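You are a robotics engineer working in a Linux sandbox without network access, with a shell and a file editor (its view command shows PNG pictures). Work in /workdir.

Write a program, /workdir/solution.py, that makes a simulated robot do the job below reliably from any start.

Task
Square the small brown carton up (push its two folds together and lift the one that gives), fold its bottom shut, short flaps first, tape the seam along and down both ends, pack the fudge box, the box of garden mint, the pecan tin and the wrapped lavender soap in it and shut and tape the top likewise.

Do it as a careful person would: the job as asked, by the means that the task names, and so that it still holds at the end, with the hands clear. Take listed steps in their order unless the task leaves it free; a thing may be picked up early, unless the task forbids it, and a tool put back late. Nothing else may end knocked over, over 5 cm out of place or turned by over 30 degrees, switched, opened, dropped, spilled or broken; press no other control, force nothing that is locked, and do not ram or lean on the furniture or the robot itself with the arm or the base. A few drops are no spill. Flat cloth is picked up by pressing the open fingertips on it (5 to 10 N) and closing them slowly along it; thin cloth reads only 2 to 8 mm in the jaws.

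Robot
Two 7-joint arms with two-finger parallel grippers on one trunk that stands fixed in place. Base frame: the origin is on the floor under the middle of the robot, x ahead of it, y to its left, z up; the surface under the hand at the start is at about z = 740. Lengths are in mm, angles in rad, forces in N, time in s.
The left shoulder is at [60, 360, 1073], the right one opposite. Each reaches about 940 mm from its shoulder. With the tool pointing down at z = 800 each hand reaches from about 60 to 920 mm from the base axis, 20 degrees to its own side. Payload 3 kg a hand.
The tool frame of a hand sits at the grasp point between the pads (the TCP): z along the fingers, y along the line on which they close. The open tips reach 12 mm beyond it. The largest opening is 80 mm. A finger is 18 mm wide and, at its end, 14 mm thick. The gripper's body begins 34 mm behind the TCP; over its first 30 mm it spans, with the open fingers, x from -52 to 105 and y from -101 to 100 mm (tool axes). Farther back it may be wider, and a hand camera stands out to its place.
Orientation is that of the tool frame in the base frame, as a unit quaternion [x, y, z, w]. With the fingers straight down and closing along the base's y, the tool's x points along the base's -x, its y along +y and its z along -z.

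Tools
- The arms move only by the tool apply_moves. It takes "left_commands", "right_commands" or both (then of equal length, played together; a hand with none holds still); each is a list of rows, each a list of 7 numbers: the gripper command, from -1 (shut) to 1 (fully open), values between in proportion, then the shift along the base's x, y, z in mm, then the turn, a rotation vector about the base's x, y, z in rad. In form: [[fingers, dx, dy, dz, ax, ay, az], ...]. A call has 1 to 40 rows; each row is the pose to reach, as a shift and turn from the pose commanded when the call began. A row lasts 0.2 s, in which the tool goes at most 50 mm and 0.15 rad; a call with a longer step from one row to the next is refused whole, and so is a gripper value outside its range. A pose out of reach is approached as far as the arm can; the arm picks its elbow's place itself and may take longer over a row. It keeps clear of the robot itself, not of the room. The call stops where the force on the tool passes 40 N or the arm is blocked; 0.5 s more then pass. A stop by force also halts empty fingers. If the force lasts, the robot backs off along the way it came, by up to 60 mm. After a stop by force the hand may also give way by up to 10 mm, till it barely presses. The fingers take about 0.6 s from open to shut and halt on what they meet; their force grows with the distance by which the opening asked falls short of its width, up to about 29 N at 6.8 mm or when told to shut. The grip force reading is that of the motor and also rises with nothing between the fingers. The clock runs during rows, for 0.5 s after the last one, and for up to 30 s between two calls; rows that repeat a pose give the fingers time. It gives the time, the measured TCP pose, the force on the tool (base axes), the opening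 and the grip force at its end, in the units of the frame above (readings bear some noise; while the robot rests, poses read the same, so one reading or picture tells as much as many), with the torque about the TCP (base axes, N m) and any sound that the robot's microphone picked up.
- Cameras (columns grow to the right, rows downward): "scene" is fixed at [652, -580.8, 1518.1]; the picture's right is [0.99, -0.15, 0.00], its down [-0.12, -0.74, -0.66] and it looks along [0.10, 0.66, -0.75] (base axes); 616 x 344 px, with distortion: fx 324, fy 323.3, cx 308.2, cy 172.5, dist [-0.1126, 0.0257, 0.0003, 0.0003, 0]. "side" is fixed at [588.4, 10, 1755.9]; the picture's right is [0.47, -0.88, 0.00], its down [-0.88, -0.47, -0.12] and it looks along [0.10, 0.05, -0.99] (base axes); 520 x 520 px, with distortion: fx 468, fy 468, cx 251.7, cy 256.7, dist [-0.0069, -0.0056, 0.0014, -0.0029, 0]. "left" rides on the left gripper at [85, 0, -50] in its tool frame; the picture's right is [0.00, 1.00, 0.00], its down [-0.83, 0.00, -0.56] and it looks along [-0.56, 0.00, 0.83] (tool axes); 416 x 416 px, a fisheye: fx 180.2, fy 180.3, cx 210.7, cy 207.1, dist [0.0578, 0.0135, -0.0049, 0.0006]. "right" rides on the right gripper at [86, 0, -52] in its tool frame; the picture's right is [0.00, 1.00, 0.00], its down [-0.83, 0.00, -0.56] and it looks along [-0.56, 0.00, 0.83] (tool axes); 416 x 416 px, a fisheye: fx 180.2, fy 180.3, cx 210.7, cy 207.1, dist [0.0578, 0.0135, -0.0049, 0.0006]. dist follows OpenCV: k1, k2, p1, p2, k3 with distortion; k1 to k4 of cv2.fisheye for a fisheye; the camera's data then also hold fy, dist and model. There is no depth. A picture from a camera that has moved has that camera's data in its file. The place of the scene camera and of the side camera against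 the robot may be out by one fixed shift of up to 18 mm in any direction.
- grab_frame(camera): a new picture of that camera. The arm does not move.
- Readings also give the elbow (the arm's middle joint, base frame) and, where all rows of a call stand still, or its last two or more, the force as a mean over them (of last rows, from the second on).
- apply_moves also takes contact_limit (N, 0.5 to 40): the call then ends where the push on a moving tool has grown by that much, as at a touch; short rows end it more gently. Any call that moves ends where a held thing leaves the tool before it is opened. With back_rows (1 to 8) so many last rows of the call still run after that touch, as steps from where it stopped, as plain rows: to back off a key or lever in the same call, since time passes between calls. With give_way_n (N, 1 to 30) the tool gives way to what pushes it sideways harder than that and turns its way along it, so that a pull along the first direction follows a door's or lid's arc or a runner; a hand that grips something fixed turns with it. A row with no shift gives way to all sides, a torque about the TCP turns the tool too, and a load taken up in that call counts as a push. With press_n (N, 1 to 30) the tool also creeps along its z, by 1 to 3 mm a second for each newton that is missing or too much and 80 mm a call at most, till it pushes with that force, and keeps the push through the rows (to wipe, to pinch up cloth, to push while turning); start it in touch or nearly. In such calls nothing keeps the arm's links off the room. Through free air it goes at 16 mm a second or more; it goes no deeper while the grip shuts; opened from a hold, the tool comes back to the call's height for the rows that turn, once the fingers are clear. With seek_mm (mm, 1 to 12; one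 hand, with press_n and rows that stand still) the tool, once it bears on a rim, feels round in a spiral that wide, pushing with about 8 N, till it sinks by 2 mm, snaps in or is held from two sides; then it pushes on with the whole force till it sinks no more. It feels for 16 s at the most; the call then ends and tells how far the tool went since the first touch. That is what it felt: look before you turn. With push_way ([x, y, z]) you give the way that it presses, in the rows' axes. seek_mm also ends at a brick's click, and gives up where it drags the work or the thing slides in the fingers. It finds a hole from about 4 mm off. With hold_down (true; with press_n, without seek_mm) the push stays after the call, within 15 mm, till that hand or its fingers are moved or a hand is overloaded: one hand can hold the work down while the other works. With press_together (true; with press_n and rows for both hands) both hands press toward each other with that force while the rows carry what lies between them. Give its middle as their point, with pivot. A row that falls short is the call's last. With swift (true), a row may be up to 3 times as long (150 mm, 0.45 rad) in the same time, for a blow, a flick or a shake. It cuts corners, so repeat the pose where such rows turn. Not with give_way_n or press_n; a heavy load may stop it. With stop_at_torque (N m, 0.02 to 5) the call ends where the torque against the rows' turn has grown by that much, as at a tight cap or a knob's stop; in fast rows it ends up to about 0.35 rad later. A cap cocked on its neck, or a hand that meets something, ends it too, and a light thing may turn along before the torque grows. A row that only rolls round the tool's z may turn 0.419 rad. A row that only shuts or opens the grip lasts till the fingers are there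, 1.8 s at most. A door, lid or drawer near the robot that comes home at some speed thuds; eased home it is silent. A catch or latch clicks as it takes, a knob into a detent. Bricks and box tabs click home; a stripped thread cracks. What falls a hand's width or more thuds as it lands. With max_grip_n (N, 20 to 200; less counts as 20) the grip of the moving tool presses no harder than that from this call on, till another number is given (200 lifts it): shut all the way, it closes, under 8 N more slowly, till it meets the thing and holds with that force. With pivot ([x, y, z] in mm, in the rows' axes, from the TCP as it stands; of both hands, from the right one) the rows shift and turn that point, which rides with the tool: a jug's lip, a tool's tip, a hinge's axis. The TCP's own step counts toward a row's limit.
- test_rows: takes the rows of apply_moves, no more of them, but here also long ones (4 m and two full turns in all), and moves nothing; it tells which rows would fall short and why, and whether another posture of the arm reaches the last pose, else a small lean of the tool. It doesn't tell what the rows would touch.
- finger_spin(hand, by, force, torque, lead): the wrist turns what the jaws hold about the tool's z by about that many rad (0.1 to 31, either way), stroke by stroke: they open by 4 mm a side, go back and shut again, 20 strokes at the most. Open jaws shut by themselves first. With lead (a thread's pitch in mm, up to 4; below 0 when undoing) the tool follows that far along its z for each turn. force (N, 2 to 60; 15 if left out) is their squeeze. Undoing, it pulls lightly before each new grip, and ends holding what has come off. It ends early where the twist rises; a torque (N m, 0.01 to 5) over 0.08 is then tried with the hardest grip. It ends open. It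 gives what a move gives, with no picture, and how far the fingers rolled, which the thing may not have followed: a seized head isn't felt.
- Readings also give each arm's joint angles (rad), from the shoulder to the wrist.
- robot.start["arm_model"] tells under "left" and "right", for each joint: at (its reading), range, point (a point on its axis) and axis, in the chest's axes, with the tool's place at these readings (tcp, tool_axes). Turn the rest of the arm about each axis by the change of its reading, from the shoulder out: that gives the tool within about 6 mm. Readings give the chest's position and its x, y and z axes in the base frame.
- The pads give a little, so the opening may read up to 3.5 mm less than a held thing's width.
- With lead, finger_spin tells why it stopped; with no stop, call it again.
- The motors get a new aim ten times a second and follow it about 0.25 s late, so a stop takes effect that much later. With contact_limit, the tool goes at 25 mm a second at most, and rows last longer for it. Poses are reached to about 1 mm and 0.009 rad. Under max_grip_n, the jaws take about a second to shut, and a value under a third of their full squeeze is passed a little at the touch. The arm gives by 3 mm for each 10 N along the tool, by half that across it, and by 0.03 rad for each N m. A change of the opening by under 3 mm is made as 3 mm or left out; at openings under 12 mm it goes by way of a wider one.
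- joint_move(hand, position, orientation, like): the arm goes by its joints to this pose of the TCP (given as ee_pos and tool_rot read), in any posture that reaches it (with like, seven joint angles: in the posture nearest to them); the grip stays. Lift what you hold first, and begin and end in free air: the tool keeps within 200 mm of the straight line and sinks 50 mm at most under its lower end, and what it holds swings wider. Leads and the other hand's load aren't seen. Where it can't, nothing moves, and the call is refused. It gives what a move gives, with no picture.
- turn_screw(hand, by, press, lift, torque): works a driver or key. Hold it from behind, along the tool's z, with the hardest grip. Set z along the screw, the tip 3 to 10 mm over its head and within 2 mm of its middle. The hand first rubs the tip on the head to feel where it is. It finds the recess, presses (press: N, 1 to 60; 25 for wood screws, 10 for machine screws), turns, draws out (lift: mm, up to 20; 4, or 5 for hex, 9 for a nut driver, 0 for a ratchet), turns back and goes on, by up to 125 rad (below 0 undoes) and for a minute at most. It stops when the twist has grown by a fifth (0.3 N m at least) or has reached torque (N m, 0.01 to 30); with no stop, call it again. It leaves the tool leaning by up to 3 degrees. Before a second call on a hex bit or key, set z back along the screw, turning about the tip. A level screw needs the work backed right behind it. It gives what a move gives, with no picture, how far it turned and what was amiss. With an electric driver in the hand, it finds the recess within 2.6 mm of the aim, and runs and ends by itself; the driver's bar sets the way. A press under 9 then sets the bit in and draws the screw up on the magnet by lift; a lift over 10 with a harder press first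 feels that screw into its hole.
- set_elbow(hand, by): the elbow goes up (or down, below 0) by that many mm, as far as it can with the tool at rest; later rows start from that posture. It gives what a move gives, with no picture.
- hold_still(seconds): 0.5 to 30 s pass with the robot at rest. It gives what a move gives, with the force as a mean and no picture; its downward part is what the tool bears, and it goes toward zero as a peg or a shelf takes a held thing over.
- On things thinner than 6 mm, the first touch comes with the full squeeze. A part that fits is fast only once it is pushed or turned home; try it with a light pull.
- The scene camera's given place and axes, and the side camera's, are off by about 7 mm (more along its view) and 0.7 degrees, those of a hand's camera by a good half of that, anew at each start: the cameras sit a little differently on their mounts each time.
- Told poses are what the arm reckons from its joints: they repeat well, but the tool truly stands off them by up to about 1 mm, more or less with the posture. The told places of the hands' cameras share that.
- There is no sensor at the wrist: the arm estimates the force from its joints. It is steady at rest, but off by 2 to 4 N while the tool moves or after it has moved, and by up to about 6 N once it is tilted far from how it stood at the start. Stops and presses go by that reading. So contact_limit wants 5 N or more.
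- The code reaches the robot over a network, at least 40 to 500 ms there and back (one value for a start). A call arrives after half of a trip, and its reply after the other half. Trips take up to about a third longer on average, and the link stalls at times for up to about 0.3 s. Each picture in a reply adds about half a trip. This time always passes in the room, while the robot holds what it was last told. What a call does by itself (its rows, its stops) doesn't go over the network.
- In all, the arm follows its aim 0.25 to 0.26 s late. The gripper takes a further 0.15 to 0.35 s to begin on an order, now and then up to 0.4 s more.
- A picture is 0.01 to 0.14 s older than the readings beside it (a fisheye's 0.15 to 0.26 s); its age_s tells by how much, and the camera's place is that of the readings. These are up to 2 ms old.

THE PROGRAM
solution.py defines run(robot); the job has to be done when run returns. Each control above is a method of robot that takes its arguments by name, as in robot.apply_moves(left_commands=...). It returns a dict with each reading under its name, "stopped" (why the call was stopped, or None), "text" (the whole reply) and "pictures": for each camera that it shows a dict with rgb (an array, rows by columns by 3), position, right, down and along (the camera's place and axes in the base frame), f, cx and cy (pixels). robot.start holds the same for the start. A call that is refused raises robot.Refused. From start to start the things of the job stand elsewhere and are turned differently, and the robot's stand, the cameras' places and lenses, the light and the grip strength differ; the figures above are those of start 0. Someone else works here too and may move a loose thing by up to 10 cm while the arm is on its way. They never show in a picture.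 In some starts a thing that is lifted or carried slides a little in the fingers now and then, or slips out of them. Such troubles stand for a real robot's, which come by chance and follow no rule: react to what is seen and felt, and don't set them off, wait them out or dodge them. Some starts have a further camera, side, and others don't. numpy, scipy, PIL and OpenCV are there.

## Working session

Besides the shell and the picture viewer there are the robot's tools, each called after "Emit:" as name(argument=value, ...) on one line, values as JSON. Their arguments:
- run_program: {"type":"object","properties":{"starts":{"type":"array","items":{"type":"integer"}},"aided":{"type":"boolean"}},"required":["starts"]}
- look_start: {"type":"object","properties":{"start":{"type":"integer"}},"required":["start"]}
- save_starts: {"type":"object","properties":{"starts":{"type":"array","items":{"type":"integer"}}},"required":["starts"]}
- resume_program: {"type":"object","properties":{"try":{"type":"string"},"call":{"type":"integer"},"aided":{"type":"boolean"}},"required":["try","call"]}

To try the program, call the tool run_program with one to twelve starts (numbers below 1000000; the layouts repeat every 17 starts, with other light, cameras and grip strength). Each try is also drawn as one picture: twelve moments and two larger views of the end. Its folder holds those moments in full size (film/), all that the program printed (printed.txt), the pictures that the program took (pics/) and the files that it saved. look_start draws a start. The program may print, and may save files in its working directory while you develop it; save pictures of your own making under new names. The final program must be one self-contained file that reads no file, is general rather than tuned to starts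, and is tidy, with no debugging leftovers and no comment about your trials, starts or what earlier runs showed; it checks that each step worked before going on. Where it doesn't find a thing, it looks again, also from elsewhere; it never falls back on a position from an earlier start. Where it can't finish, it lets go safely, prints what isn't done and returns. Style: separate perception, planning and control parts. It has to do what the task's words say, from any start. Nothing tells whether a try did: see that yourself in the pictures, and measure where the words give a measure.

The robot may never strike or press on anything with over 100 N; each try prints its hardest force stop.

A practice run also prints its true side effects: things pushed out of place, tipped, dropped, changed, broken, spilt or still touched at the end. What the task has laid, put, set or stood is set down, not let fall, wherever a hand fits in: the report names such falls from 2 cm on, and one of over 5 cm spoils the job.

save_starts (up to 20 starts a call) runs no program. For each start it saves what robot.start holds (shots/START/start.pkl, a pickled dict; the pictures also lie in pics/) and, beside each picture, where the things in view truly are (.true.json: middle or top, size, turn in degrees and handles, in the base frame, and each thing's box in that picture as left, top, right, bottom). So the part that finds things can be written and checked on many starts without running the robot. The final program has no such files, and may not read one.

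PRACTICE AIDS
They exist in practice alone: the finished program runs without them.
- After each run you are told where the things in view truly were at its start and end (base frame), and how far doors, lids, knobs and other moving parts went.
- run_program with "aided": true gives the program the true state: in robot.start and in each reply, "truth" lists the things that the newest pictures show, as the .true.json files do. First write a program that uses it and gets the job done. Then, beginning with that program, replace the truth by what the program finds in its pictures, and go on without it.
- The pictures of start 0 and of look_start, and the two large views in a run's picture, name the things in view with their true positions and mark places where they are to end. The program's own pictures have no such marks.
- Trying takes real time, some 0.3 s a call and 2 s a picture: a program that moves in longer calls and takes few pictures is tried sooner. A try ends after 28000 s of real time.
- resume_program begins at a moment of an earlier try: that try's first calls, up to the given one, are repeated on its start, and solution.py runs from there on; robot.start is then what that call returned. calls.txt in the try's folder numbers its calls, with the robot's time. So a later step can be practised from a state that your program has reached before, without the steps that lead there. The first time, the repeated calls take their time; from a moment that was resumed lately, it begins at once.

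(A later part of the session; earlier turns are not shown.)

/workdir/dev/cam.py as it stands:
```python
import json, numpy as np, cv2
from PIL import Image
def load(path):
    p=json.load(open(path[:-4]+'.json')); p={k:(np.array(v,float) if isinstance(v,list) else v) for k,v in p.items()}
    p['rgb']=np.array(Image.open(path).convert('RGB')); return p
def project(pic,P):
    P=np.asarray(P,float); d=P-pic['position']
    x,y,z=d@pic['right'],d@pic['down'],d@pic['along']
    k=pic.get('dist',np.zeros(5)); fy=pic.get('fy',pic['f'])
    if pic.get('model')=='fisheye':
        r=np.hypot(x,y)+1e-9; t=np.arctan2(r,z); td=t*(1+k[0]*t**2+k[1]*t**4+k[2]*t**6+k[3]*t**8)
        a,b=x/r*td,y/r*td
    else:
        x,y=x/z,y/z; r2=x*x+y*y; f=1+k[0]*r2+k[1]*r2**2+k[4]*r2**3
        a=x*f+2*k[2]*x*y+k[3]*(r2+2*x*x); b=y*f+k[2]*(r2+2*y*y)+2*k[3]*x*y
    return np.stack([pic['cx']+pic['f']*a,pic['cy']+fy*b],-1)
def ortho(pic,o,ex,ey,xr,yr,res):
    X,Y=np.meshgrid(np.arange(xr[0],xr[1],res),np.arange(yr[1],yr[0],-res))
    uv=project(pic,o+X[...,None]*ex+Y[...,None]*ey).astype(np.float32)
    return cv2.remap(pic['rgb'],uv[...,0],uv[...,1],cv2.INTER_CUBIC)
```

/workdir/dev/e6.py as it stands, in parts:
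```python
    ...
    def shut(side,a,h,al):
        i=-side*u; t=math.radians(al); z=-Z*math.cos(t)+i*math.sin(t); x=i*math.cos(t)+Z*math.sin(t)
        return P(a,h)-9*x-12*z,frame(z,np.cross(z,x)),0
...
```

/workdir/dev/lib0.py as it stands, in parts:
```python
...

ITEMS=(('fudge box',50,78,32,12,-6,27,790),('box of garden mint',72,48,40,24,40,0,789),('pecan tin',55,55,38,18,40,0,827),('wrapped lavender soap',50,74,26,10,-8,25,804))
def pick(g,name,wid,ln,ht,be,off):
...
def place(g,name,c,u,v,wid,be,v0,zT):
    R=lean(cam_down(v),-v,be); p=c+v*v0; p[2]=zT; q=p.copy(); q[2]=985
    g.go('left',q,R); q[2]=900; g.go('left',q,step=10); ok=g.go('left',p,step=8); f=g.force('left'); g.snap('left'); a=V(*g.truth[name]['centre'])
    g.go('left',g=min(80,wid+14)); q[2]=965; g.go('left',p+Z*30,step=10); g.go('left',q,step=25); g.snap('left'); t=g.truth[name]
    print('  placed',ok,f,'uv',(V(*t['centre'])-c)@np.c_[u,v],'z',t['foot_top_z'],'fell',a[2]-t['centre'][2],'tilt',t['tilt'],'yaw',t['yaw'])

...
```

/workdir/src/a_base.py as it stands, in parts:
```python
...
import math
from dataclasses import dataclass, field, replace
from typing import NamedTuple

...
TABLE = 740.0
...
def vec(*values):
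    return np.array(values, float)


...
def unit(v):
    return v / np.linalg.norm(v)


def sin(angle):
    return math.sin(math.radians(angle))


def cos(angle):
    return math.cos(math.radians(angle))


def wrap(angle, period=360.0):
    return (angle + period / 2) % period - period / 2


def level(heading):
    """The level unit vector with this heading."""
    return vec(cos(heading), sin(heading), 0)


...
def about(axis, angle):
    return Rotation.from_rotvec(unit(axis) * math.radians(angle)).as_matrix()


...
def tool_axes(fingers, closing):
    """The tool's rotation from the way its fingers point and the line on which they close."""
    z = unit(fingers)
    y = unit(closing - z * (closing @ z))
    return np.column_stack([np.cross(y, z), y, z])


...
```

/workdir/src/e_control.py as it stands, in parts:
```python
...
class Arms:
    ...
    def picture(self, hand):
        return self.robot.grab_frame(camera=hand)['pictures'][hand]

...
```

View /workdir/v/a.png

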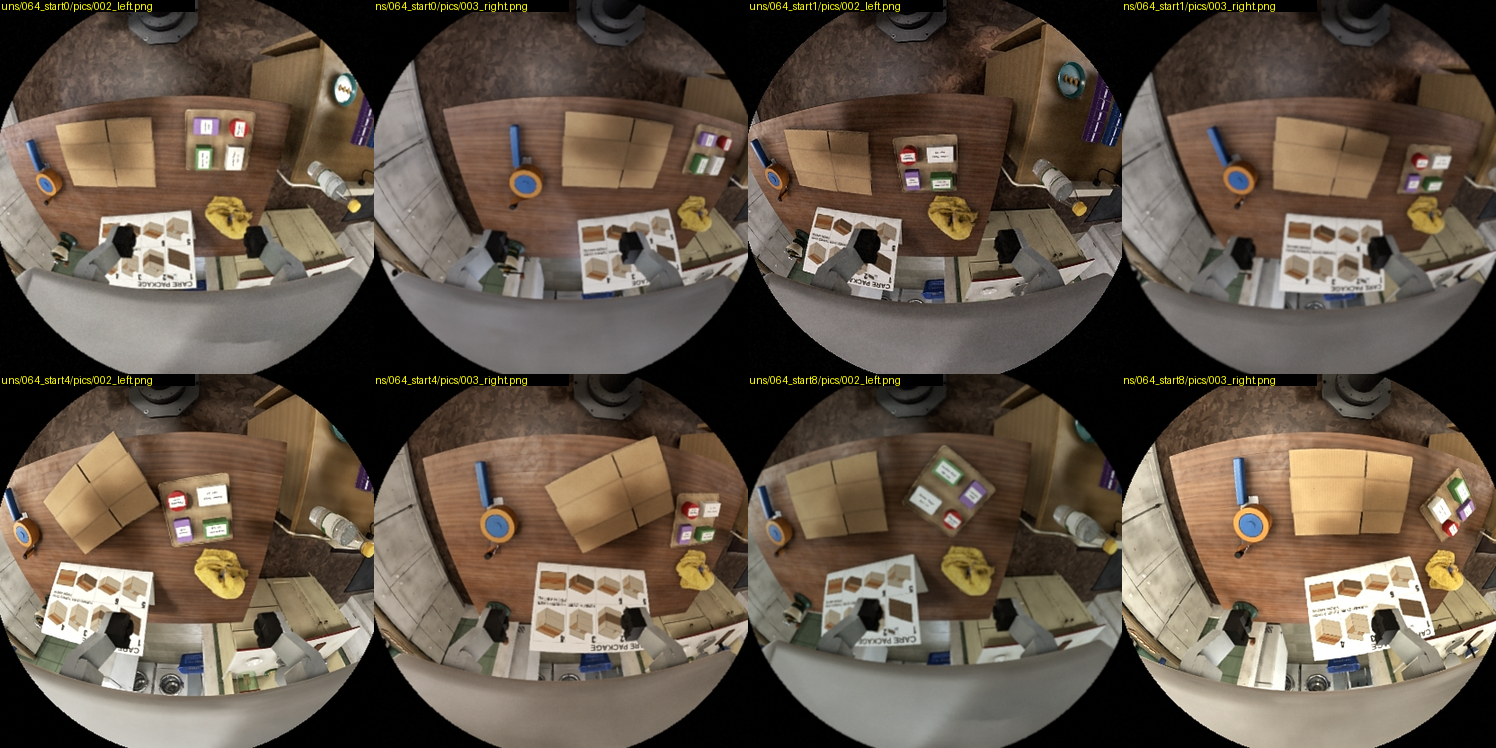

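View /workdir/v/lay.png

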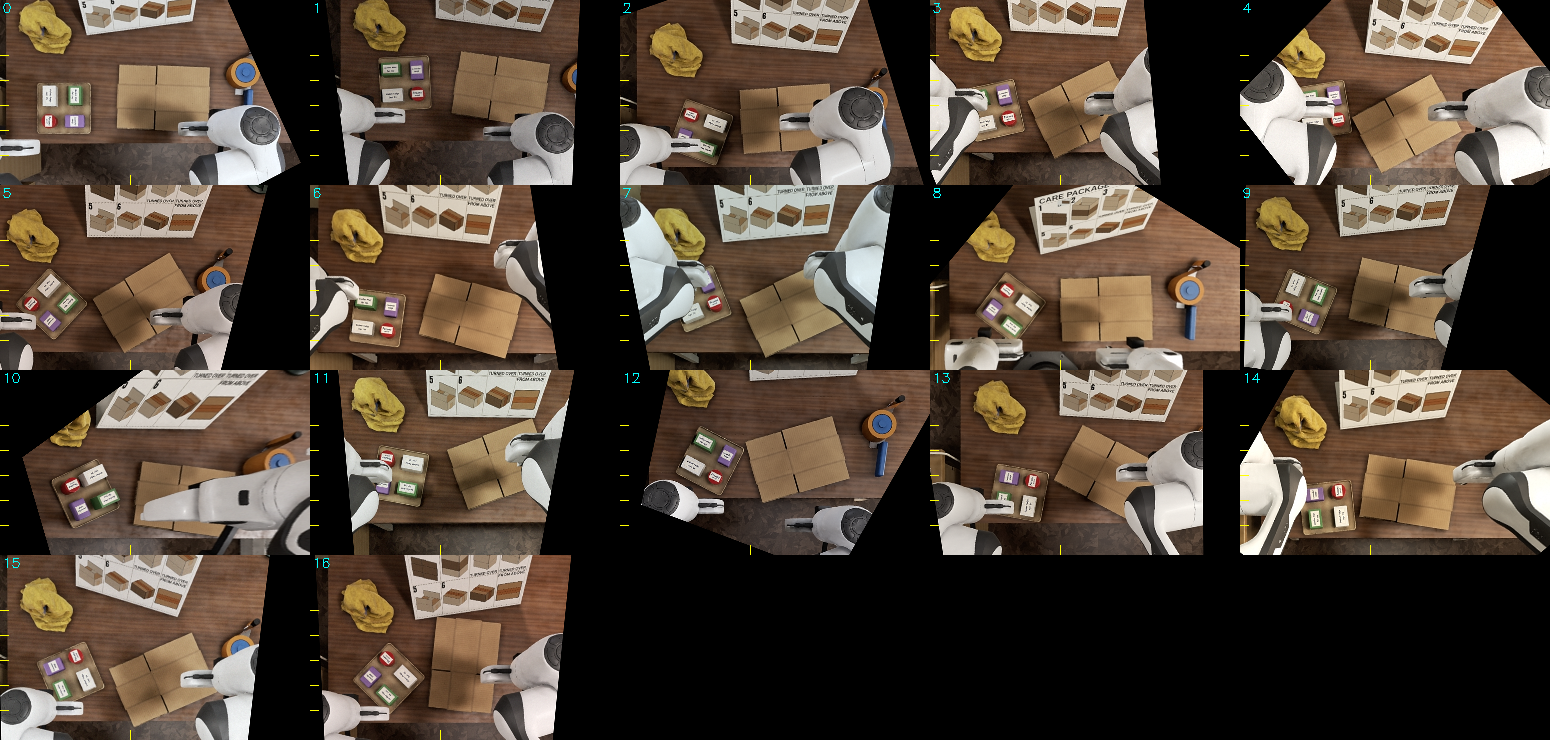

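```bash
cd /workdir; cat > dev/t.py <<'E'
import sys; sys.path.insert(0,'dev')
from cam import *
ims=[]
for s in (0,3,5,7,8):
    row=[]
    for f in ('002_left','003_right'):
        p=load(f'runs/064_start{s}/pics/{f}.png')
        im=ortho(p,np.array([0,0,745.]),np.array([0,-1.,0]),np.array([1.,0,0]),(-480,620),(400,1000),3)
        L=np.log(cv2.GaussianBlur(im.astype(np.float32),(0,0),1.2)+4)
        a=L[...,0]-L[...,1]; b=L[...,1]-L[...,2]
        print(s,f,'palm',np.median(p['rgb'][350:380,150:270].reshape(-1,3),0),'med a,b',np.median(a[40:130]).round(2),np.median(b[40:130]).round(2))
        h=np.arctan2(b,a)
        row+=[im,np.dstack([np.clip(128+(a-np.median(a[40:130]))*400,0,255)]*3).astype(np.uint8)]
    ims.append(np.hstack(row))
Image.fromarray(np.vstack(ims)).save('v/a.png')
E
python dev/t.py; cat runs/064_start0/pics/002_left.json; ls runs/064_start0/pics runs/064_start0
```

```text
0 002_left palm [156. 152. 146.] med a,b 0.24 0.28
0 003_right palm [114. 110. 111.] med a,b 0.26 0.26
3 002_left palm [175. 170. 162.] med a,b 0.27 0.33
3 003_right palm [122. 120. 113.] med a,b 0.26 0.31
5 002_left palm [127. 125. 118.] med a,b 0.29 0.34
5 003_right palm [117. 110. 102.] med a,b 0.31 0.33
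7 002_left palm [132. 132. 126.] med a,b 0.29 0.33
7 003_right palm [150.5 148.  141. ] med a,b 0.28 0.32
8 002_left palm [141. 143. 138.] med a,b 0.28 0.33
8 003_right palm [162. 151. 133.] med a,b 0.32 0.36
{"position": [536.3, 169.7, 1219.0], "right": [0.0012, 1.0, 0.0008], "down": [0.8272, -0.0013, 0.5619], "along": [0.5619, 0.0, -0.8272], "f": 180.2, "cx": 210.7, "cy": 207.1, "fy": 180.3, "dist": [0.0578, 0.0135, -0.0049, 0.0006], "model": "fisheye", "age_s": 0.2}runs/064_start0:
calls.txt
film
film.png
pics
printed.txt
solution.py

runs/064_start0/pics:
000_left.json
000_left.png
000_right.json
000_right.png
000_scene.json
000_scene.png
000_side.json
000_side.png
002_left.json
002_left.png
003_right.json
003_right.png
```

View /workdir/v/a.png

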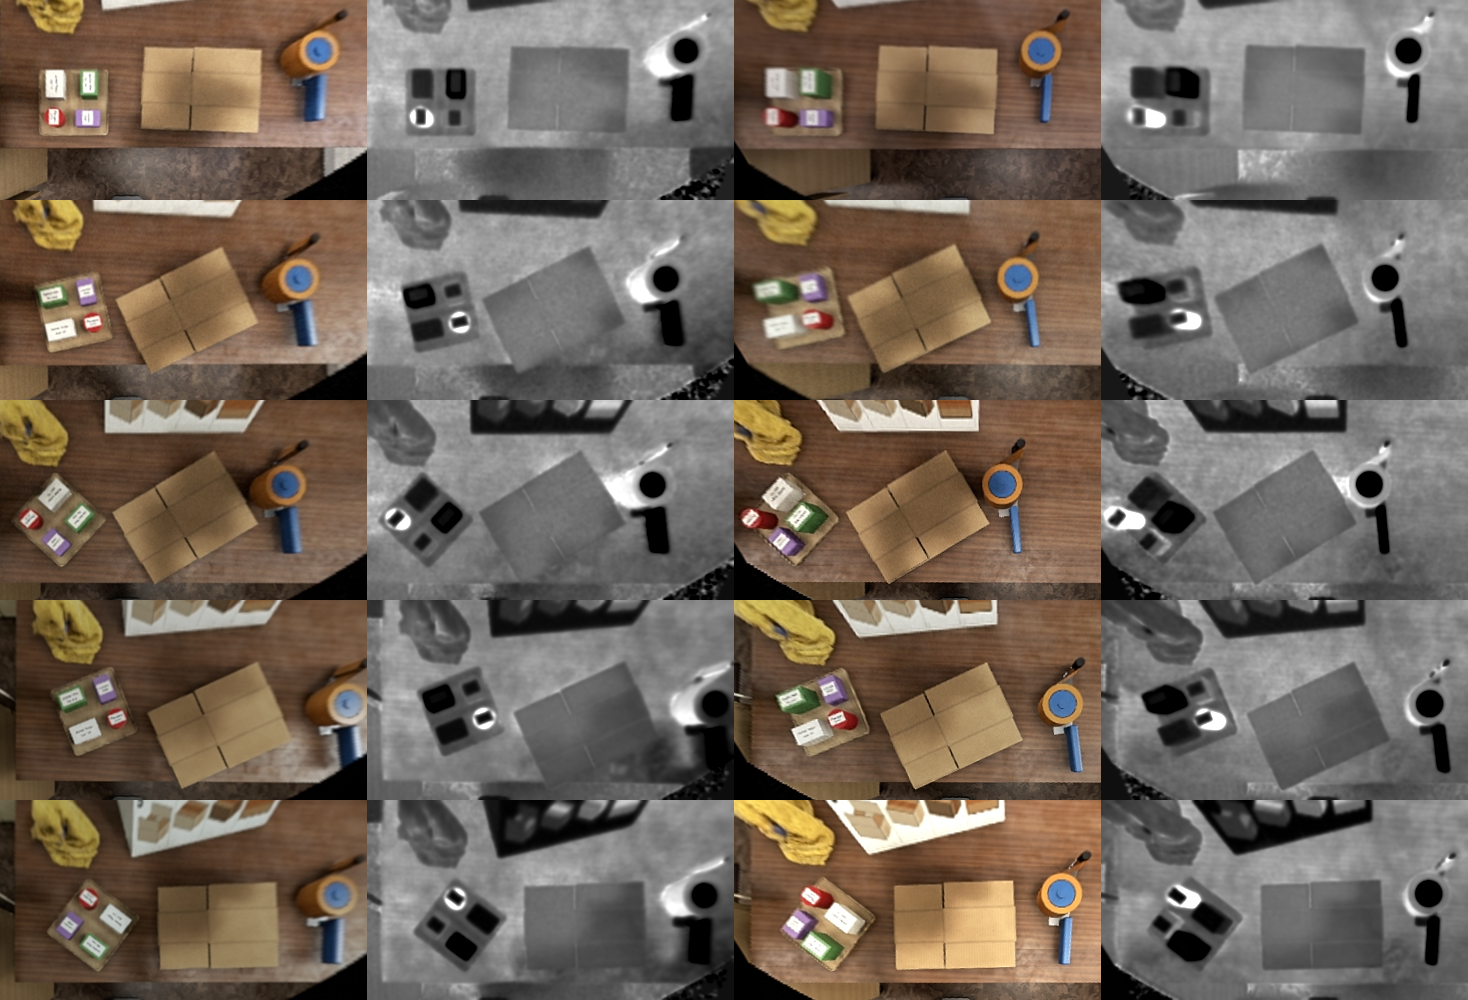

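```bash
cd /workdir; cat > dev/t.py <<'E'
import sys,glob; sys.path.insert(0,'dev')
from cam import *
def truth(s):
    T={}
    for f in glob.glob(f'shots/{s}/pics/*.true.json'):
        for t in json.load(open(f))['things']: T[t['name']]=t
    return T
def R(y): y=np.radians(y); return np.array([[np.cos(y),-np.sin(y),0],[np.sin(y),np.cos(y),0],[0,0,1]])
ims=[]
for s in range(9):
    T=truth(s); row=[]
    for f in ('002_left','003_right'):
        p=load(f'runs/064_start{s}/pics/{f}.png')
        palm=np.median(p['rgb'][350:380,150:270].reshape(-1,3),0)
        I=cv2.GaussianBlur(p['rgb'].astype(np.float32),(0,0),1.0)/palm*palm.mean()
        L=np.log(I+3); a=L[...,0]-L[...,1]; b=L[...,1]-L[...,2]
        hue=np.degrees(np.arctan2(b,a)); sat=np.hypot(a,b)
        def at(P):
            uv=np.round(project(p,P)).astype(int).clip(0,415); h=hue[uv[:,1],uv[:,0]]; 
            return '%3d/%3d/%3d s%.2f v%.2f'%(*np.percentile(h,[5,50,95]),np.median(sat[uv[:,1],uv[:,0]]),np.median(L[uv[:,1],uv[:,0],1])-np.log(palm.mean()))
        c=T['small brown carton']; G=np.random.rand(400,3)-.5
        C=np.array(c['centre'])+R(c['yaw'])@[75,0,6]
        out='%d %s carton '%(s,f[4])+at(C+(G*[330,220,0])@R(c['yaw']).T)+' | table '+at(C+[0,0,-8]+((G*[330,40,0])+[0,160,0])@R(c['yaw']).T)
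        if f[4]=='l':
            t=T['wooden gift tray']; out+=' | tray '+at(np.array(t['centre'])+(G*[180,8,0])@R(t['yaw']).T)
        print(out)
        if s in(0,5,7,8): row.append(cv2.applyColorMap(np.clip((hue-10)*4,0,255).astype(np.uint8),cv2.COLORMAP_TURBO)[60:300,:,::-1])
    if row: ims.append(np.hstack(row))
Image.fromarray(np.vstack([np.hstack(ims[:2]),np.hstack(ims[2:])])).save('v/a.png')
E
python dev/t.py
```

```text
Traceback (most recent call last):
  File "/workdir/dev/t.py", line 21, in <module>
    c=T['small brown carton']; G=np.random.rand(400,3)-.5
      ~^^^^^^^^^^^^^^^^^^^^^^
KeyError: 'small brown carton'
```

View /workdir/v/a.png

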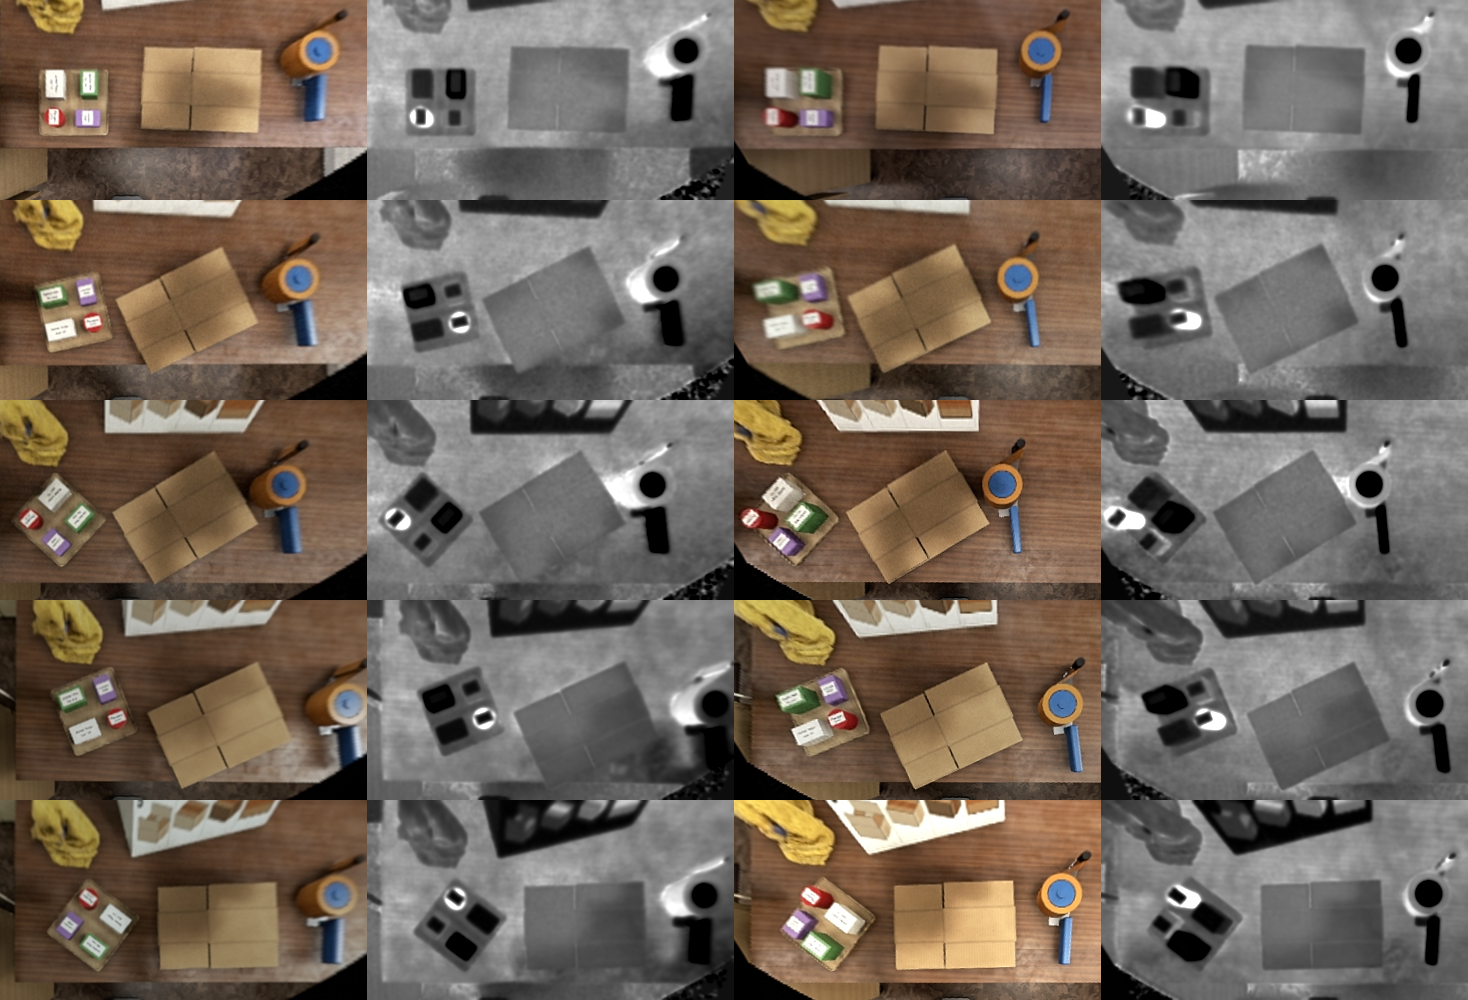

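```bash
cd /workdir; cat > dev/tr.py <<'E'
import glob,json,numpy as np
def R(y): y=np.radians(y); return np.array([[np.cos(y),-np.sin(y),0],[np.sin(y),np.cos(y),0],[0,0,1]])
def truth(s):
    T={}
    for f in glob.glob(f'/workdir/shots/{s%17}/pics/*.true.json'):
        for t in json.load(open(f))['things']: T[t['name']]=t
    return T
def flat(T):
    """centre of the flat carton and its heading"""
    N='small brown carton '; yaw=T[N+'inside']['yaw']; u=R(yaw)[:,0]; C=[]
    for n,o in (('left wall',105),('back wall',-75),('right wall',-105)):
        if N+n in T: C.append(np.array(T[N+n]['centre'])+u*o)
    c=np.mean(C,0); c[2]=740
    return c,yaw
E
python - <<'E'
import re
s=open('/workdir/dev/t.py').read()
s=re.sub(r"def truth.*?ims=\[\]","from tr import *\nims=[]",s,flags=re.S,count=1)
s=s.replace("c=T['small brown carton'];","C,yw=flat(T); c={'yaw':yw};").replace("C=np.array(c['centre'])+R(c['yaw'])@[75,0,6]","C=C+[0,0,8]")
open('/workdir/dev/t.py','w').write(s)
E
python dev/t.py
```

```text
0 l carton  53/ 56/ 62 s0.35 v-0.12 | table  32/ 36/ 40 s0.39 v-0.56 | tray  37/ 58/ 61 s0.30 v-0.21
0 r carton  55/ 57/ 63 s0.38 v-0.02 | table  34/ 38/ 41 s0.42 v-0.52
1 l carton  53/ 56/ 61 s0.35 v0.15 | table  36/ 40/ 44 s0.44 v-0.53 | tray -28/ 55/ 59 s0.28 v-0.05
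1 r carton  56/ 58/ 62 s0.33 v0.29 | table  38/ 40/ 45 s0.43 v-0.42
2 l carton  52/ 55/ 60 s0.39 v-0.26 | table  36/ 41/ 47 s0.54 v-1.05 | tray -18/ 57/ 61 s0.26 v-0.15
2 r carton  55/ 57/ 62 s0.36 v0.09 | table  38/ 42/ 47 s0.50 v-0.72
3 l carton  53/ 56/ 60 s0.40 v-0.45 | table  36/ 40/ 43 s0.43 v-0.80 | tray  48/ 59/ 62 s0.29 v-0.19
3 r carton  53/ 55/ 60 s0.39 v-0.12 | table  38/ 42/ 51 s0.44 v-0.48
4 l carton  53/ 57/ 64 s0.34 v0.06 | table  37/ 42/ 47 s0.50 v-0.90 | tray  51/ 61/ 64 s0.22 v0.15
4 r carton  55/ 59/ 69 s0.32 v0.07 | table  39/ 43/ 52 s0.48 v-0.85
5 l carton  53/ 55/ 58 s0.40 v-0.37 | table  36/ 39/ 44 s0.41 v-0.71 | tray  19/ 56/ 60 s0.29 v-0.15
5 r carton  54/ 56/ 59 s0.38 v-0.10 | table  38/ 41/ 47 s0.43 v-0.52
6 l carton  55/ 57/ 63 s0.39 v-0.16 | table  39/ 42/ 46 s0.48 v-0.93 | tray -33/ 58/ 60 s0.29 v-0.12
6 r carton  54/ 56/ 62 s0.40 v-0.16 | table  39/ 43/ 48 s0.55 v-1.13
7 l carton  54/ 58/ 62 s0.37 v-0.10 | table  38/ 41/ 44 s0.45 v-0.99 | tray  47/ 58/ 60 s0.29 v-0.25
7 r carton  55/ 59/ 63 s0.36 v-0.06 | table  38/ 42/ 47 s0.47 v-1.03
8 l carton  54/ 57/ 63 s0.38 v-0.25 | table  36/ 42/ 47 s0.53 v-1.26 | tray  49/ 59/ 61 s0.29 v-0.30
8 r carton  55/ 59/ 65 s0.30 v0.15 | table  33/ 39/ 44 s0.43 v-0.94
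```

```bash
cd /workdir; cat > src/b_models.py <<'E'


# ======================================================================================
# Models of the things
# ======================================================================================

class Prism:
    """A convex outline drawn out along z, with points along its edges."""

    def __init__(self, outline, half_height, spacing):
        corners = np.column_stack([outline, np.zeros(len(outline))])
        sides = np.roll(corners, -1, 0) - corners
        outward = np.array([unit(np.cross(side, Z)) for side in sides])
        self.normals = np.vstack([outward, Z, -Z])
        self.offsets = np.r_[(outward * corners).sum(1), half_height, half_height]
        samples = []
        for k, (corner, side) in enumerate(zip(corners, sides)):
            low, high = corner - Z * half_height, corner + Z * half_height
            for start, run, other in ((high, side, Z), (low, side, -Z),
                                      (low, high - low, outward[k - 1])):
                count = round(np.linalg.norm(run) / spacing)
                samples += [(start + run * (i + 0.5) / count, unit(run), outward[k], other)
                            for i in range(count)]
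        self.points, self.tangents, self.faces_a, self.faces_b = np.array(samples).swapaxes(0, 1)


@lru_cache(None)
def cuboid(length, width, height, spacing):
    corners = np.array([(1, -1), (1, 1), (-1, 1), (-1, -1)]) * (length / 2, width / 2)
    return Prism(corners, height / 2, spacing)


@lru_cache(None)
def cylinder(diameter, height):
    corners = [level(angle)[:2] * diameter / 2 for angle in range(0, 360, 15)]
    return Prism(corners, height / 2, diameter / 8)


class Block(NamedTuple):
    """A prism in its place."""
    shape: Prism
    centre: np.ndarray
    axes: np.ndarray

    def entry(self, eye, rays):
        """How far along each ray, as a share of it, the block is met."""
        normals = self.shape.normals @ self.axes.T
        room = self.shape.offsets - normals @ (eye - self.centre)
        rate = rays @ normals.T
        share = room / np.where(np.abs(rate) < 1e-9, 1e-9, rate)
        near = np.where(rate <= -1e-9, share, 0).max(1)
        far = np.where(rate > -1e-9, share, np.inf).min(1)
        return np.where(near < far, near, np.inf)


@dataclass(frozen=True)
class Thing:
    """Something that rests on the table, with the heading of its long axis."""
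    x: float
    y: float
    heading: float

    @property
    def u(self):
        return level(self.heading)

    @property
    def v(self):
        return level(self.heading + 90)

    def point(self, u, v, z):
        return vec(self.x, self.y, z) + self.u * u + self.v * v

    def moved(self, x, y, heading):
        return replace(self, x=x, y=y, heading=heading)

    def facing(self, heading):
        """The same thing, told from the end that is nearer to this heading."""
        return replace(self, heading=heading + wrap(self.heading - heading, 180))


CARD = 3.5
LENGTH, WIDTH, FLAP = 210.0, 150.0, 75.0
LONG_HEIGHT, SHORT_HEIGHT = 101.0, 94.0
SLOT = 2.0
FAR_END, NEAR_END, LEFT_SIDE, RIGHT_SIDE = range(4)
SHORT_FLAPS, LONG_FLAPS = (FAR_END, NEAR_END), (LEFT_SIDE, RIGHT_SIDE)
LYING, ON_FLAPS, ON_END, UPRIGHT = 'lying', 'on its flaps', 'on its end', 'upright'


@dataclass(frozen=True)
class Carton(Thing):
    """The carton: a tube of four walls with a flap at either end of each.

    corner is the angle between its walls. flaps are the angles, positive inward, of the flaps
    that are up, at +u, -u, +v and -v; on its end, of those that point toward -u.
    """
    stance: str = LYING
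    corner: float = 2.0
    flaps: tuple = (0.0, 0.0, 0.0, 0.0)
    other_flaps: tuple = (0.0, 0.0, 0.0, 0.0)
    colour = 'card'

    @property
    def centre(self):
        height = {LYING: CARD + WIDTH / 2 * sin(self.corner), ON_FLAPS: LONG_HEIGHT / 2 + FLAP,
                  ON_END: LENGTH / 2 + CARD, UPRIGHT: (LONG_HEIGHT + CARD) / 2}[self.stance]
        return vec(self.x, self.y, TABLE + height)

    @property
    def top(self):
        """The middle of the upper face when the flaps are shut."""
        return self.centre + Z * (LONG_HEIGHT + CARD) / 2

    def facing(self, heading):
        if abs(wrap(self.heading - heading)) <= 90:
            return self
        a, b, c, d = self.flaps
        e, f, g, h = self.other_flaps
        return replace(super().facing(heading), flaps=(b, a, d, c), other_flaps=(f, e, h, g))

    def with_flaps(self, which, angle):
        return replace(self, flaps=tuple(angle if k in which else old
                                         for k, old in enumerate(self.flaps)))

    def walls(self):
        """For each wall its middle, its outward normal, the tube's axis, its length and height."""
        along, across, axis = {LYING: (self.u, Z, -self.v), ON_END: (Z, self.v, -self.u)}.get(
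            self.stance, (self.u, self.v, Z))
        slant = along * cos(self.corner) + across * sin(self.corner)
        normal = along * sin(self.corner) - across * cos(self.corner)
        centre = self.centre
        short = [(centre + s * (along * LENGTH + normal * CARD) / 2, s * normal, axis,
                  WIDTH, SHORT_HEIGHT) for s in (1, -1)]
        long = [(centre + s * (slant * WIDTH + across * CARD) / 2, s * across, axis,
                 LENGTH, LONG_HEIGHT) for s in (1, -1)]
        return short + long

    def hinge(self, flap):
        """The middle of an upper flap's hinge, and the way inward from it."""
        middle, normal, axis, _, height = self.walls()[flap]
        return middle + axis * height / 2, -normal

    def blocks(self):
        """The four walls, the four upper flaps and the four others."""
        walls = self.walls()
        blocks = []
        for middle, normal, axis, length, height in walls:
            axes = np.column_stack([cross(axis, normal), axis, normal])
            blocks.append(Block(cuboid(length, height, CARD, 10), middle, axes))
        for end, angles in ((1, self.flaps), (-1, self.other_flaps)):
            for (middle, normal, axis, length, height), angle in zip(walls, angles):
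                out = end * axis * cos(angle) - normal * sin(angle)
                side = cross(axis, normal)
                blocks.append(Block(cuboid(length - 2 * SLOT, FLAP, CARD, 10),
                                    middle + (end * axis * height + out * FLAP) / 2,
                                    np.column_stack([side, out, cross(side, out)])))
        return blocks


class Kind(NamedTuple):
    """One of the things to pack: its looks and its size."""
    name: str
    colour: str
    length: float
    width: float
    height: float


FUDGE = Kind('fudge box', 'white', 78, 50, 32)
MINT = Kind('box of garden mint', 'green', 72, 48, 40)
TIN = Kind('pecan tin', 'red', 55, 55, 38)
SOAP = Kind('wrapped lavender soap', 'purple', 74, 50, 26)
KINDS = (FUDGE, MINT, TIN, SOAP)
TRAY_FLOOR = TABLE + 4


@dataclass(frozen=True)
class Item(Thing):
    kind: Kind = FUDGE
    foot: float = TRAY_FLOOR

    @property
    def colour(self):
        return self.kind.colour

    def blocks(self):
        _, _, length, width, height = self.kind
        shape = cylinder(length, height) if length == width else cuboid(length, width, height, 6)
        return [Block(shape, self.point(0, 0, self.foot + height / 2), about(Z, self.heading))]


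@dataclass(frozen=True)
class Gun(Thing):
    """The tape gun, lying on its side with its nose toward +u."""
    colour = 'gun'

    def blocks(self):
        axes = about(Z, self.heading)
        return [Block(cylinder(106, 50), self.point(40, 0, TABLE + 29), axes),
                Block(cuboid(135, 24, 30, 8), self.point(-82, -22, TABLE + 29), axes)]
E
python - <<'E'
s=open('/workdir/src/a_base.py').read()
s=s.replace("from dataclasses import dataclass, field, replace\n","from dataclasses import dataclass, replace\nfrom functools import lru_cache\n")
s=s.replace('''def sin(angle):''','''def cross(a, b):
    return vec(a[1] * b[2] - a[2] * b[1], a[2] * b[0] - a[0] * b[2], a[0] * b[1] - a[1] * b[0])


def sin(angle):''')
s=s.replace("np.cross(","cross(")
open('/workdir/src/a_base.py','w').write(s)
E
cat > src/c_perception.py <<'E'


# ======================================================================================
# Perception
# ======================================================================================

FINGERS_IN_PICTURE = np.array([(0, 416), (0, 300), (70, 290), (115, 240), (160, 245), (160, 322),
                               (262, 322), (262, 245), (305, 240), (350, 290), (416, 300),
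                               (416, 416)], np.int32)
HUES = {'card': (49.5, 75, 0.12, 0.75), 'table': (15, 49.5, 0.1, 0.8), 'red': (-35, 14, 0.5, 9),
        'green': (120, 172, 0.25, 9), 'purple': (-95, -35, 0.15, 9), 'blue': (-160, -100, 0.25, 9),
        'orange': (35, 72, 0.75, 9)}


def ramp(value, middle, width):
    return np.clip((value - middle) / width + 0.5, 0, 1)


def sample(image, pixels):
    """The image's values at these pixels, which may come in any shape."""
    flat = pixels.reshape(-1, 2).astype(np.float32)
    padded = np.resize(flat, (len(flat) // 1024 + 1, 1024, 2))
    values = cv2.remap(image, padded, None, cv2.INTER_LINEAR, borderMode=cv2.BORDER_REPLICATE)
    return values.reshape(-1, *image.shape[2:])[:len(flat)].reshape(
        pixels.shape[:-1] + image.shape[2:])


class Camera:
    """What is learnt about a hand's camera: its colour cast and how it sits on its mount."""

    def __init__(self, picture):
        palm = np.median(picture['rgb'][350:380, 150:270].reshape(-1, 3), 0)
        self.balance = (palm.mean() / palm).astype(np.float32)
        self.mount = np.zeros(6)


class View:
    """A picture of a hand's camera."""

    def __init__(self, picture, camera):
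        self.picture, self.camera = picture, camera
        self.rgb = cv2.GaussianBlur(picture['rgb'].astype(np.float32), (0, 0), 0.7) * camera.balance
        red, green, blue = np.log(cv2.GaussianBlur(self.rgb, (0, 0), 0.7) + 3).transpose(2, 0, 1)
        self.hue = np.degrees(np.arctan2(green - blue, red - green))
        self.saturation = np.hypot(green - blue, red - green)
        self.free = np.zeros(self.hue.shape, np.float32)
        cv2.circle(self.free, (round(picture['cx']), round(picture['cy'])), 198, 1, -1)
        cv2.fillPoly(self.free, [FINGERS_IN_PICTURE], 0)
        self.brightness = green - np.median(green[self.free > 0])
        self.told_axes = np.column_stack([picture['right'], picture['down'], picture['along']])
        self._likeness = {}

    @property
    def eye(self):
        return self.picture['position'] + self.told_axes @ self.camera.mount[:3]

    def project(self, points):
        turn = cv2.Rodrigues(np.radians(self.camera.mount[3:]))[0]
        x, y, z = np.moveaxis((points - self.eye) @ (self.told_axes @ turn), -1, 0)
        r = np.hypot(x, y) + 1e-9
        angle = np.arctan2(r, z)
        scale = angle * np.polyval([*self.picture['dist'][::-1], 1], angle * angle) / r
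        return np.stack([self.picture['cx'] + self.picture['f'] * x * scale,
                         self.picture['cy'] + self.picture['fy'] * y * scale], -1)

    def like(self, colour):
        """How much each pixel looks like this colour, from 0 to 1."""
        if colour not in self._likeness:
            if colour == 'gun':
                likeness = np.maximum(self.like('blue'), self.like('orange'))
            elif colour == 'white':
                likeness = ramp(-self.saturation, -0.17, 0.06) * ramp(self.brightness, 0.0, 0.3)
            else:
                low, high, pale, deep = HUES[colour]
                likeness = (ramp(self.hue, low, 8) * ramp(-self.hue, -high, 8)
                            * ramp(self.saturation, pale, 0.08) * ramp(-self.saturation, -deep, 0.1))
            self._likeness[colour] = likeness.astype(np.float32)
        return self._likeness[colour]


class Edges:
    """The points on a model's edges that a view shows, and which of them are on its outline."""

    def __init__(self, view, blocks, cover=(), only=None):
        self.view = view
        eye = view.eye
        parts = []
        for k, (shape, centre, axes) in enumerate(blocks):
            if only is None or k in only:
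                rays = shape.points - axes.T @ (eye - centre)
                rim = (rays * shape.faces_a).sum(1) * (rays * shape.faces_b).sum(1) < 0
                out = np.cross(shape.tangents[rim], rays[rim])
                out *= np.sign((out * (shape.faces_a + shape.faces_b)[rim]).sum(1))[:, None]
                parts.append((np.full(rim.sum(), k), shape.points[rim], out @ axes.T))
        self.block, self.local, out = map(np.concatenate, zip(*parts))
        out /= np.linalg.norm(out, axis=1)[:, None] + 1e-9
        points = self.placed(blocks)
        depth = np.linalg.norm(points - eye, axis=1)

        def gap(rays, among):
            return (np.min([block.entry(eye, rays) for block in among], 0) - 1) * depth
        behind = gap(points + 2.5 * out - eye, blocks)
        shown = ((gap(points - eye, [*blocks, *cover]) > -1) & (behind > 8)
                 & (sample(view.free, view.project(points)) > 0.9))
        self.block, self.local = self.block[shown], self.local[shown]
        self.points, self.out = points[shown], out[shown]
        self.outline = np.isinf(np.minimum(behind, gap(points + 6 * out - eye, blocks)))[shown]
        self.pixels = view.project(self.points)
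        normals = view.project(self.points + self.out) - self.pixels
        self.normals = normals / np.linalg.norm(normals, axis=1)[:, None]

    def placed(self, blocks):
        centres = np.array([block.centre for block in blocks])[self.block]
        axes = np.array([block.axes for block in blocks])[self.block]
        return centres + np.einsum('nij,nj->ni', axes, self.local)

    def across(self, image, offsets):
        """The image along the normal of each edge point, so many pixels outward from it."""
        pixels = self.pixels[:, None] + self.normals[:, None] * np.asarray(offsets)[:, None]
        along = self.normals[:, None, ::-1] * (1.3, -1.3)
        return sum(sample(image, pixels + along * k) for k in (-1, 0, 1)) / 3

    def strength(self, colour, offsets):
        """How clearly the picture has the expected edge at these offsets."""
        inside, outside = (self.across(self.view.rgb, offsets + d) for d in (-0.8, 0.8))
        step = np.linalg.norm(inside - outside, axis=2)
        brightness = self.across(self.view.rgb, [-2, 0, 2]).mean((1, 2))
        like = self.view.like(colour)
        gate = self.across(like, offsets - 2.2) * np.where(
            self.outline[:, None], 1 - self.across(like, offsets + 2.2), 0.7)
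        return step / (brightness[:, None] + 30) * (gate + 0.15)

    def match(self, colour, reach):
        """Finds the edges in the picture, within reach pixels, and weighs them."""
        offsets = np.arange(-reach - 0.5, reach + 0.6, 0.25)
        strength = self.strength(colour, offsets)
        best = (strength * np.exp(-0.5 * (offsets / reach) ** 2)).argmax(1)
        rows = np.arange(len(best))
        inside, outside = (self.across(self.view.rgb, offsets + d) for d in (-0.8, 0.8))
        step = np.linalg.norm(inside - outside, axis=2)
        best = np.where(np.abs(offsets - offsets[best, None]) <= 1, step, 0).argmax(1)
        self.found = self.pixels + self.normals * offsets[best, None]
        self.weights = np.sqrt(np.clip(strength[rows, best] / 0.12, 0, 1))

    def misses(self, blocks):
        pixels = self.view.project(self.placed(blocks))
        return ((pixels - self.found) * self.normals).sum(1) * self.weights


def agreement(views, thing, cover=()):
    """How well the thing's outline parts its colour from the rest: near 1 if it is there."""
    contrasts = []
    for view in views:
        edges = Edges(view, thing.blocks(), cover)
        inside, outside = edges.across(view.like(thing.colour), [-2.5, 2.5]).T
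        contrasts += list((inside - outside)[edges.outline])
    return np.sum(contrasts) / max(len(contrasts), 20)


def search(views, thing, span, step, turns, cover=()):
    """The place on a grid about the thing where its outline fits the pictures best."""
    xs, ys = (np.arange(-(half // step), half // step + 1) * step for half in span)
    shifts = np.stack(np.meshgrid(xs, ys, [0.0]), -1).reshape(-1, 1, 3)
    likes = [(cv2.GaussianBlur(view.like(thing.colour), (0, 0), 1.0) - 0.3) * view.free
             for view in views]
    best, best_score = thing, -np.inf
    for turn in turns:
        turned = replace(thing, heading=thing.heading + turn)
        scores = np.zeros(len(shifts))
        for view, like in zip(views, likes):
            edges = Edges(view, turned.blocks(), cover)
            chosen = np.flatnonzero(edges.outline)
            if len(chosen) >= 8:
                chosen = chosen[np.linspace(0, len(chosen) - 1, 40).astype(int)]
                for side in (-1, 1):
                    points = edges.points[chosen] + edges.out[chosen] * side * (1 + 0.6 * step)
                    scores -= side * sample(like, view.project(points + shifts)).mean(1)
        if scores.max() > best_score:
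            dx, dy, _ = shifts[scores.argmax(), 0]
            best, best_score = turned.moved(thing.x + dx, thing.y + dy, turned.heading), scores.max()
    return best


def refine(views, colour, build, spreads, cover=(), reaches=(5, 3, 2, 1.5)):
    """Fits the changes that build takes, each about as large as its spread, to the edges."""
    changes = np.zeros(len(spreads))
    for reach in reaches:
        edges = [Edges(view, build(changes).blocks(), cover) for view in views]
        edges = [each for each in edges if len(each.points)]
        for each in edges:
            each.match(colour, reach)

        def misses(trial):
            blocks = build(trial).blocks()
            return np.concatenate([each.misses(blocks) for each in edges] + [trial / spreads / 2])
        changes = least_squares(misses, changes, loss='cauchy', f_scale=reach / 3,
                                x_scale=spreads, max_nfev=6).x
    return build(changes)


def refine_place(views, thing, cover=()):
    def build(changes):
        return thing.moved(*vec(thing.x, thing.y, thing.heading) + changes)
    return refine(views, thing.colour, build, vec(20, 20, 10), cover)


def calibrate(views, carton):
    """Learns how the cameras sit on their mounts from several views of the flat carton."""
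    cameras = list({id(view.camera): view.camera for view in views}.values())

    def build(changes):
        for camera, mount in zip(cameras, changes[3:].reshape(-1, 6)):
            camera.mount = mount
        return carton.moved(*vec(carton.x, carton.y, carton.heading) + changes[:3])
    spreads = np.r_[20, 20, 10, np.tile([3, 3, 3, 0.3, 0.3, 0.3], len(cameras))]
    return refine(views, carton.colour, build, spreads, reaches=(7, 4, 3, 2, 1.5))


def find_flat_carton(views):
    """The flat carton, with +u toward the fold that lifts, which is the farther from the slots."""
    carton = search(views, Carton(700, -100, -90), (200, 350), 16, range(-90, 90, 6))
    carton = refine_place(views, search(views, carton, (16, 16), 4, range(-6, 7, 2)))

    def slot_darkness(carton):
        along = np.arange(-12, 13)
        points = np.array([[carton.point(WIDTH - (LENGTH + WIDTH) / 2 + u, side * v, TABLE + 9)
                            for side in (1, -1) for v in range(60, 120, 4)] for u in along])
        profiles = [sample(view.brightness, view.project(points)).mean(1) for view in views]
        return sum(np.median(profile) - profile.min() for profile in profiles)
    return max(carton, replace(carton, heading=wrap(carton.heading + 180)), key=slot_darkness)


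MAP_X, MAP_Y, MAP_STEP = 380.0, -700.0, 4.0


class Table:
    """Where the table's front edge is, and how far each place on it is from other things."""

    def __init__(self, views, carton):
        xs, ys = MAP_X + MAP_STEP * np.arange(200), MAP_Y + MAP_STEP * np.arange(300)
        grid = np.stack(np.meshgrid(xs, ys, [TABLE], indexing='ij'), -1)[:, :, 0]
        steps, bare, seen = [], 0, 0
        for view in views:
            pixels = view.project(grid)
            free = sample(view.free, pixels)
            colours = np.log(sample(view.rgb, pixels) + 10)
            steps.append(np.linalg.norm(colours[2:] - colours[:-2], axis=2) * free[1:-1])
            bare = np.maximum(bare, sample(view.like('table'), pixels) * free)
            seen = np.maximum(seen, free)
        middle = (ys > -500) & (ys < 300)
        self.edge = xs[1 + np.percentile(sum(steps)[:80, middle], 40, axis=1).argmax()]
        offset = grid - carton.centre
        own = ((np.abs(offset @ carton.u) < (LENGTH + WIDTH) / 2 + 10)
               & (np.abs(offset @ carton.v) < LONG_HEIGHT / 2 + FLAP + 10))
        taken = (bare < 0.3) & ~own & (grid[..., 0] > self.edge + 12)
        taken = cv2.morphologyEx(taken.astype(np.uint8), cv2.MORPH_OPEN, np.ones((4, 4), np.uint8))
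        self.distances = cv2.distanceTransform(1 - taken, cv2.DIST_L2, 5) * MAP_STEP

    def room(self, points):
        """The distance of each point from the nearest other thing, seen from above."""
        return sample(self.distances, (points[..., 1::-1] - (MAP_Y, MAP_X)) / MAP_STEP)


def find_item(views, kind, near, span, cover=(), foot=TRAY_FLOOR):
    """The item near this place, or None."""
    turns = [0] if kind is TIN else range(-90, 90, 15)
    item = search(views, Item(near[0], near[1], 0, kind, foot), span, 6, turns, cover)
    item = refine_place(views, search(views, item, (6, 6), 3, (-8, -4, 0, 4, 8), cover), cover)
    return item if agreement(views, item, cover) > 0.0 else None


def find_gun(views, near, span):
    """The tape gun near this place, or None."""
    gun = search(views, Gun(near[0], near[1], 0), span, 10, range(-180, 180, 10))
    gun = refine_place(views, search(views, gun, (12, 12), 3, range(-9, 10, 3)))
    return gun if agreement(views, gun) > 0.0 else None
E
cat > dev/pv.py <<'E'
import sys,glob,time; sys.path.insert(0,'/workdir/dev')
import numpy as np
np.set_printoptions(precision=1,suppress=True,linewidth=170)
from cam import load; from PIL import Image; import tr
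exec(''.join(open(f).read() for f in sorted(glob.glob('/workdir/src/[a-d]_*.py'))))
def draw(view,things,cover=(),k=2,crop=None):
    im=cv2.resize(view.picture['rgb'],None,fx=k,fy=k,interpolation=cv2.INTER_CUBIC); P=[]
    for t in things:
        if t is None: continue
        e=Edges(view,t.blocks(),cover); P+=list(e.pixels)
        for p,o in zip(e.pixels,e.outline): cv2.circle(im,tuple(np.round((p+.5)*k-.5).astype(int)),1 if k>2 else 0,(0,255,255) if o else (255,0,255),-1); 
    if crop and P:
        c=((np.max(P,0)+np.min(P,0))/2*k).astype(int).clip(crop//2,416*k-crop//2); im=im[c[1]-crop//2:c[1]+crop//2,c[0]-crop//2:c[0]+crop//2]
    return im
def save(ims,cols,name='a'):
    ims=list(ims); ims+=[ims[0]*0]*(-len(ims)%cols)
    Image.fromarray(np.vstack([np.hstack(ims[i:i+cols]) for i in range(0,len(ims),cols)])).save(f'/workdir/v/{name}.png')
E
cat > dev/t.py <<'E'
from pv import *
ims=[]
for s in range(9):
    T=tr.truth(s); pics=[load(f'runs/064_start{s}/pics/{f}.png') for f in ('002_left','003_right')]
    views=[View(p,Camera(p)) for p in pics]; t0=time.time()
    c=find_flat_carton(views); C,yw=tr.flat(T); t1=time.time(); tb=Table(views,c)
    out='%d flat %s a%.2f edge %d'%(s,vec(c.x-C[0],c.y-C[1],c.heading-yw),agreement(views,c),tb.edge)
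    g=find_gun(views[1:],(700,-420),(200,200)); t=T['blue tape gun']; out+=' gun %s %.2f'%(vec(g.x-t['centre'][0],g.y-t['centre'][1],g.heading-t['yaw']),agreement(views[1:],g))
    its=[]
    for k in KINDS:
        i=find_item(views[:1],k,(680,220),(220,220)); t=T[k.name]; its.append(i); out+=' %s %d,%d %.2f'%(k.name[:3],i.x-t['centre'][0],i.y-t['centre'][1],agreement(views[:1],i))
    print(out,'%.1f %.1f'%(t1-t0,time.time()-t1))
    ims.append(np.clip(tb.distances[::-1,::-1]*2+(tb.distances[::-1,::-1]>0)*60,0,255).astype(np.uint8))
save(ims,5)
E
python dev/t.py
```

```text
0 flat [-0.3  1.2  0.3] a0.93 edge 556 gun [-4.8 11.5  0.9] 0.60 fud 4,-4 0.96 box 15,-1 0.25 pec 0,-4 0.53 wra 0,0 0.77 0.8 2.0Traceback (most recent call last):
  File "/workdir/dev/t.py", line 8, in <module>
    g=find_gun(views[1:],(700,-420),(200,200)); t=T['blue tape gun']; out+=' gun %s %.2f'%(vec(g.x-t['centre'][0],g.y-t['centre'][1],g.heading-t['yaw']),agreement(views[1:],g))
                                                  ~^^^^^^^^^^^^^^^^^
KeyError: 'blue tape gun'
```

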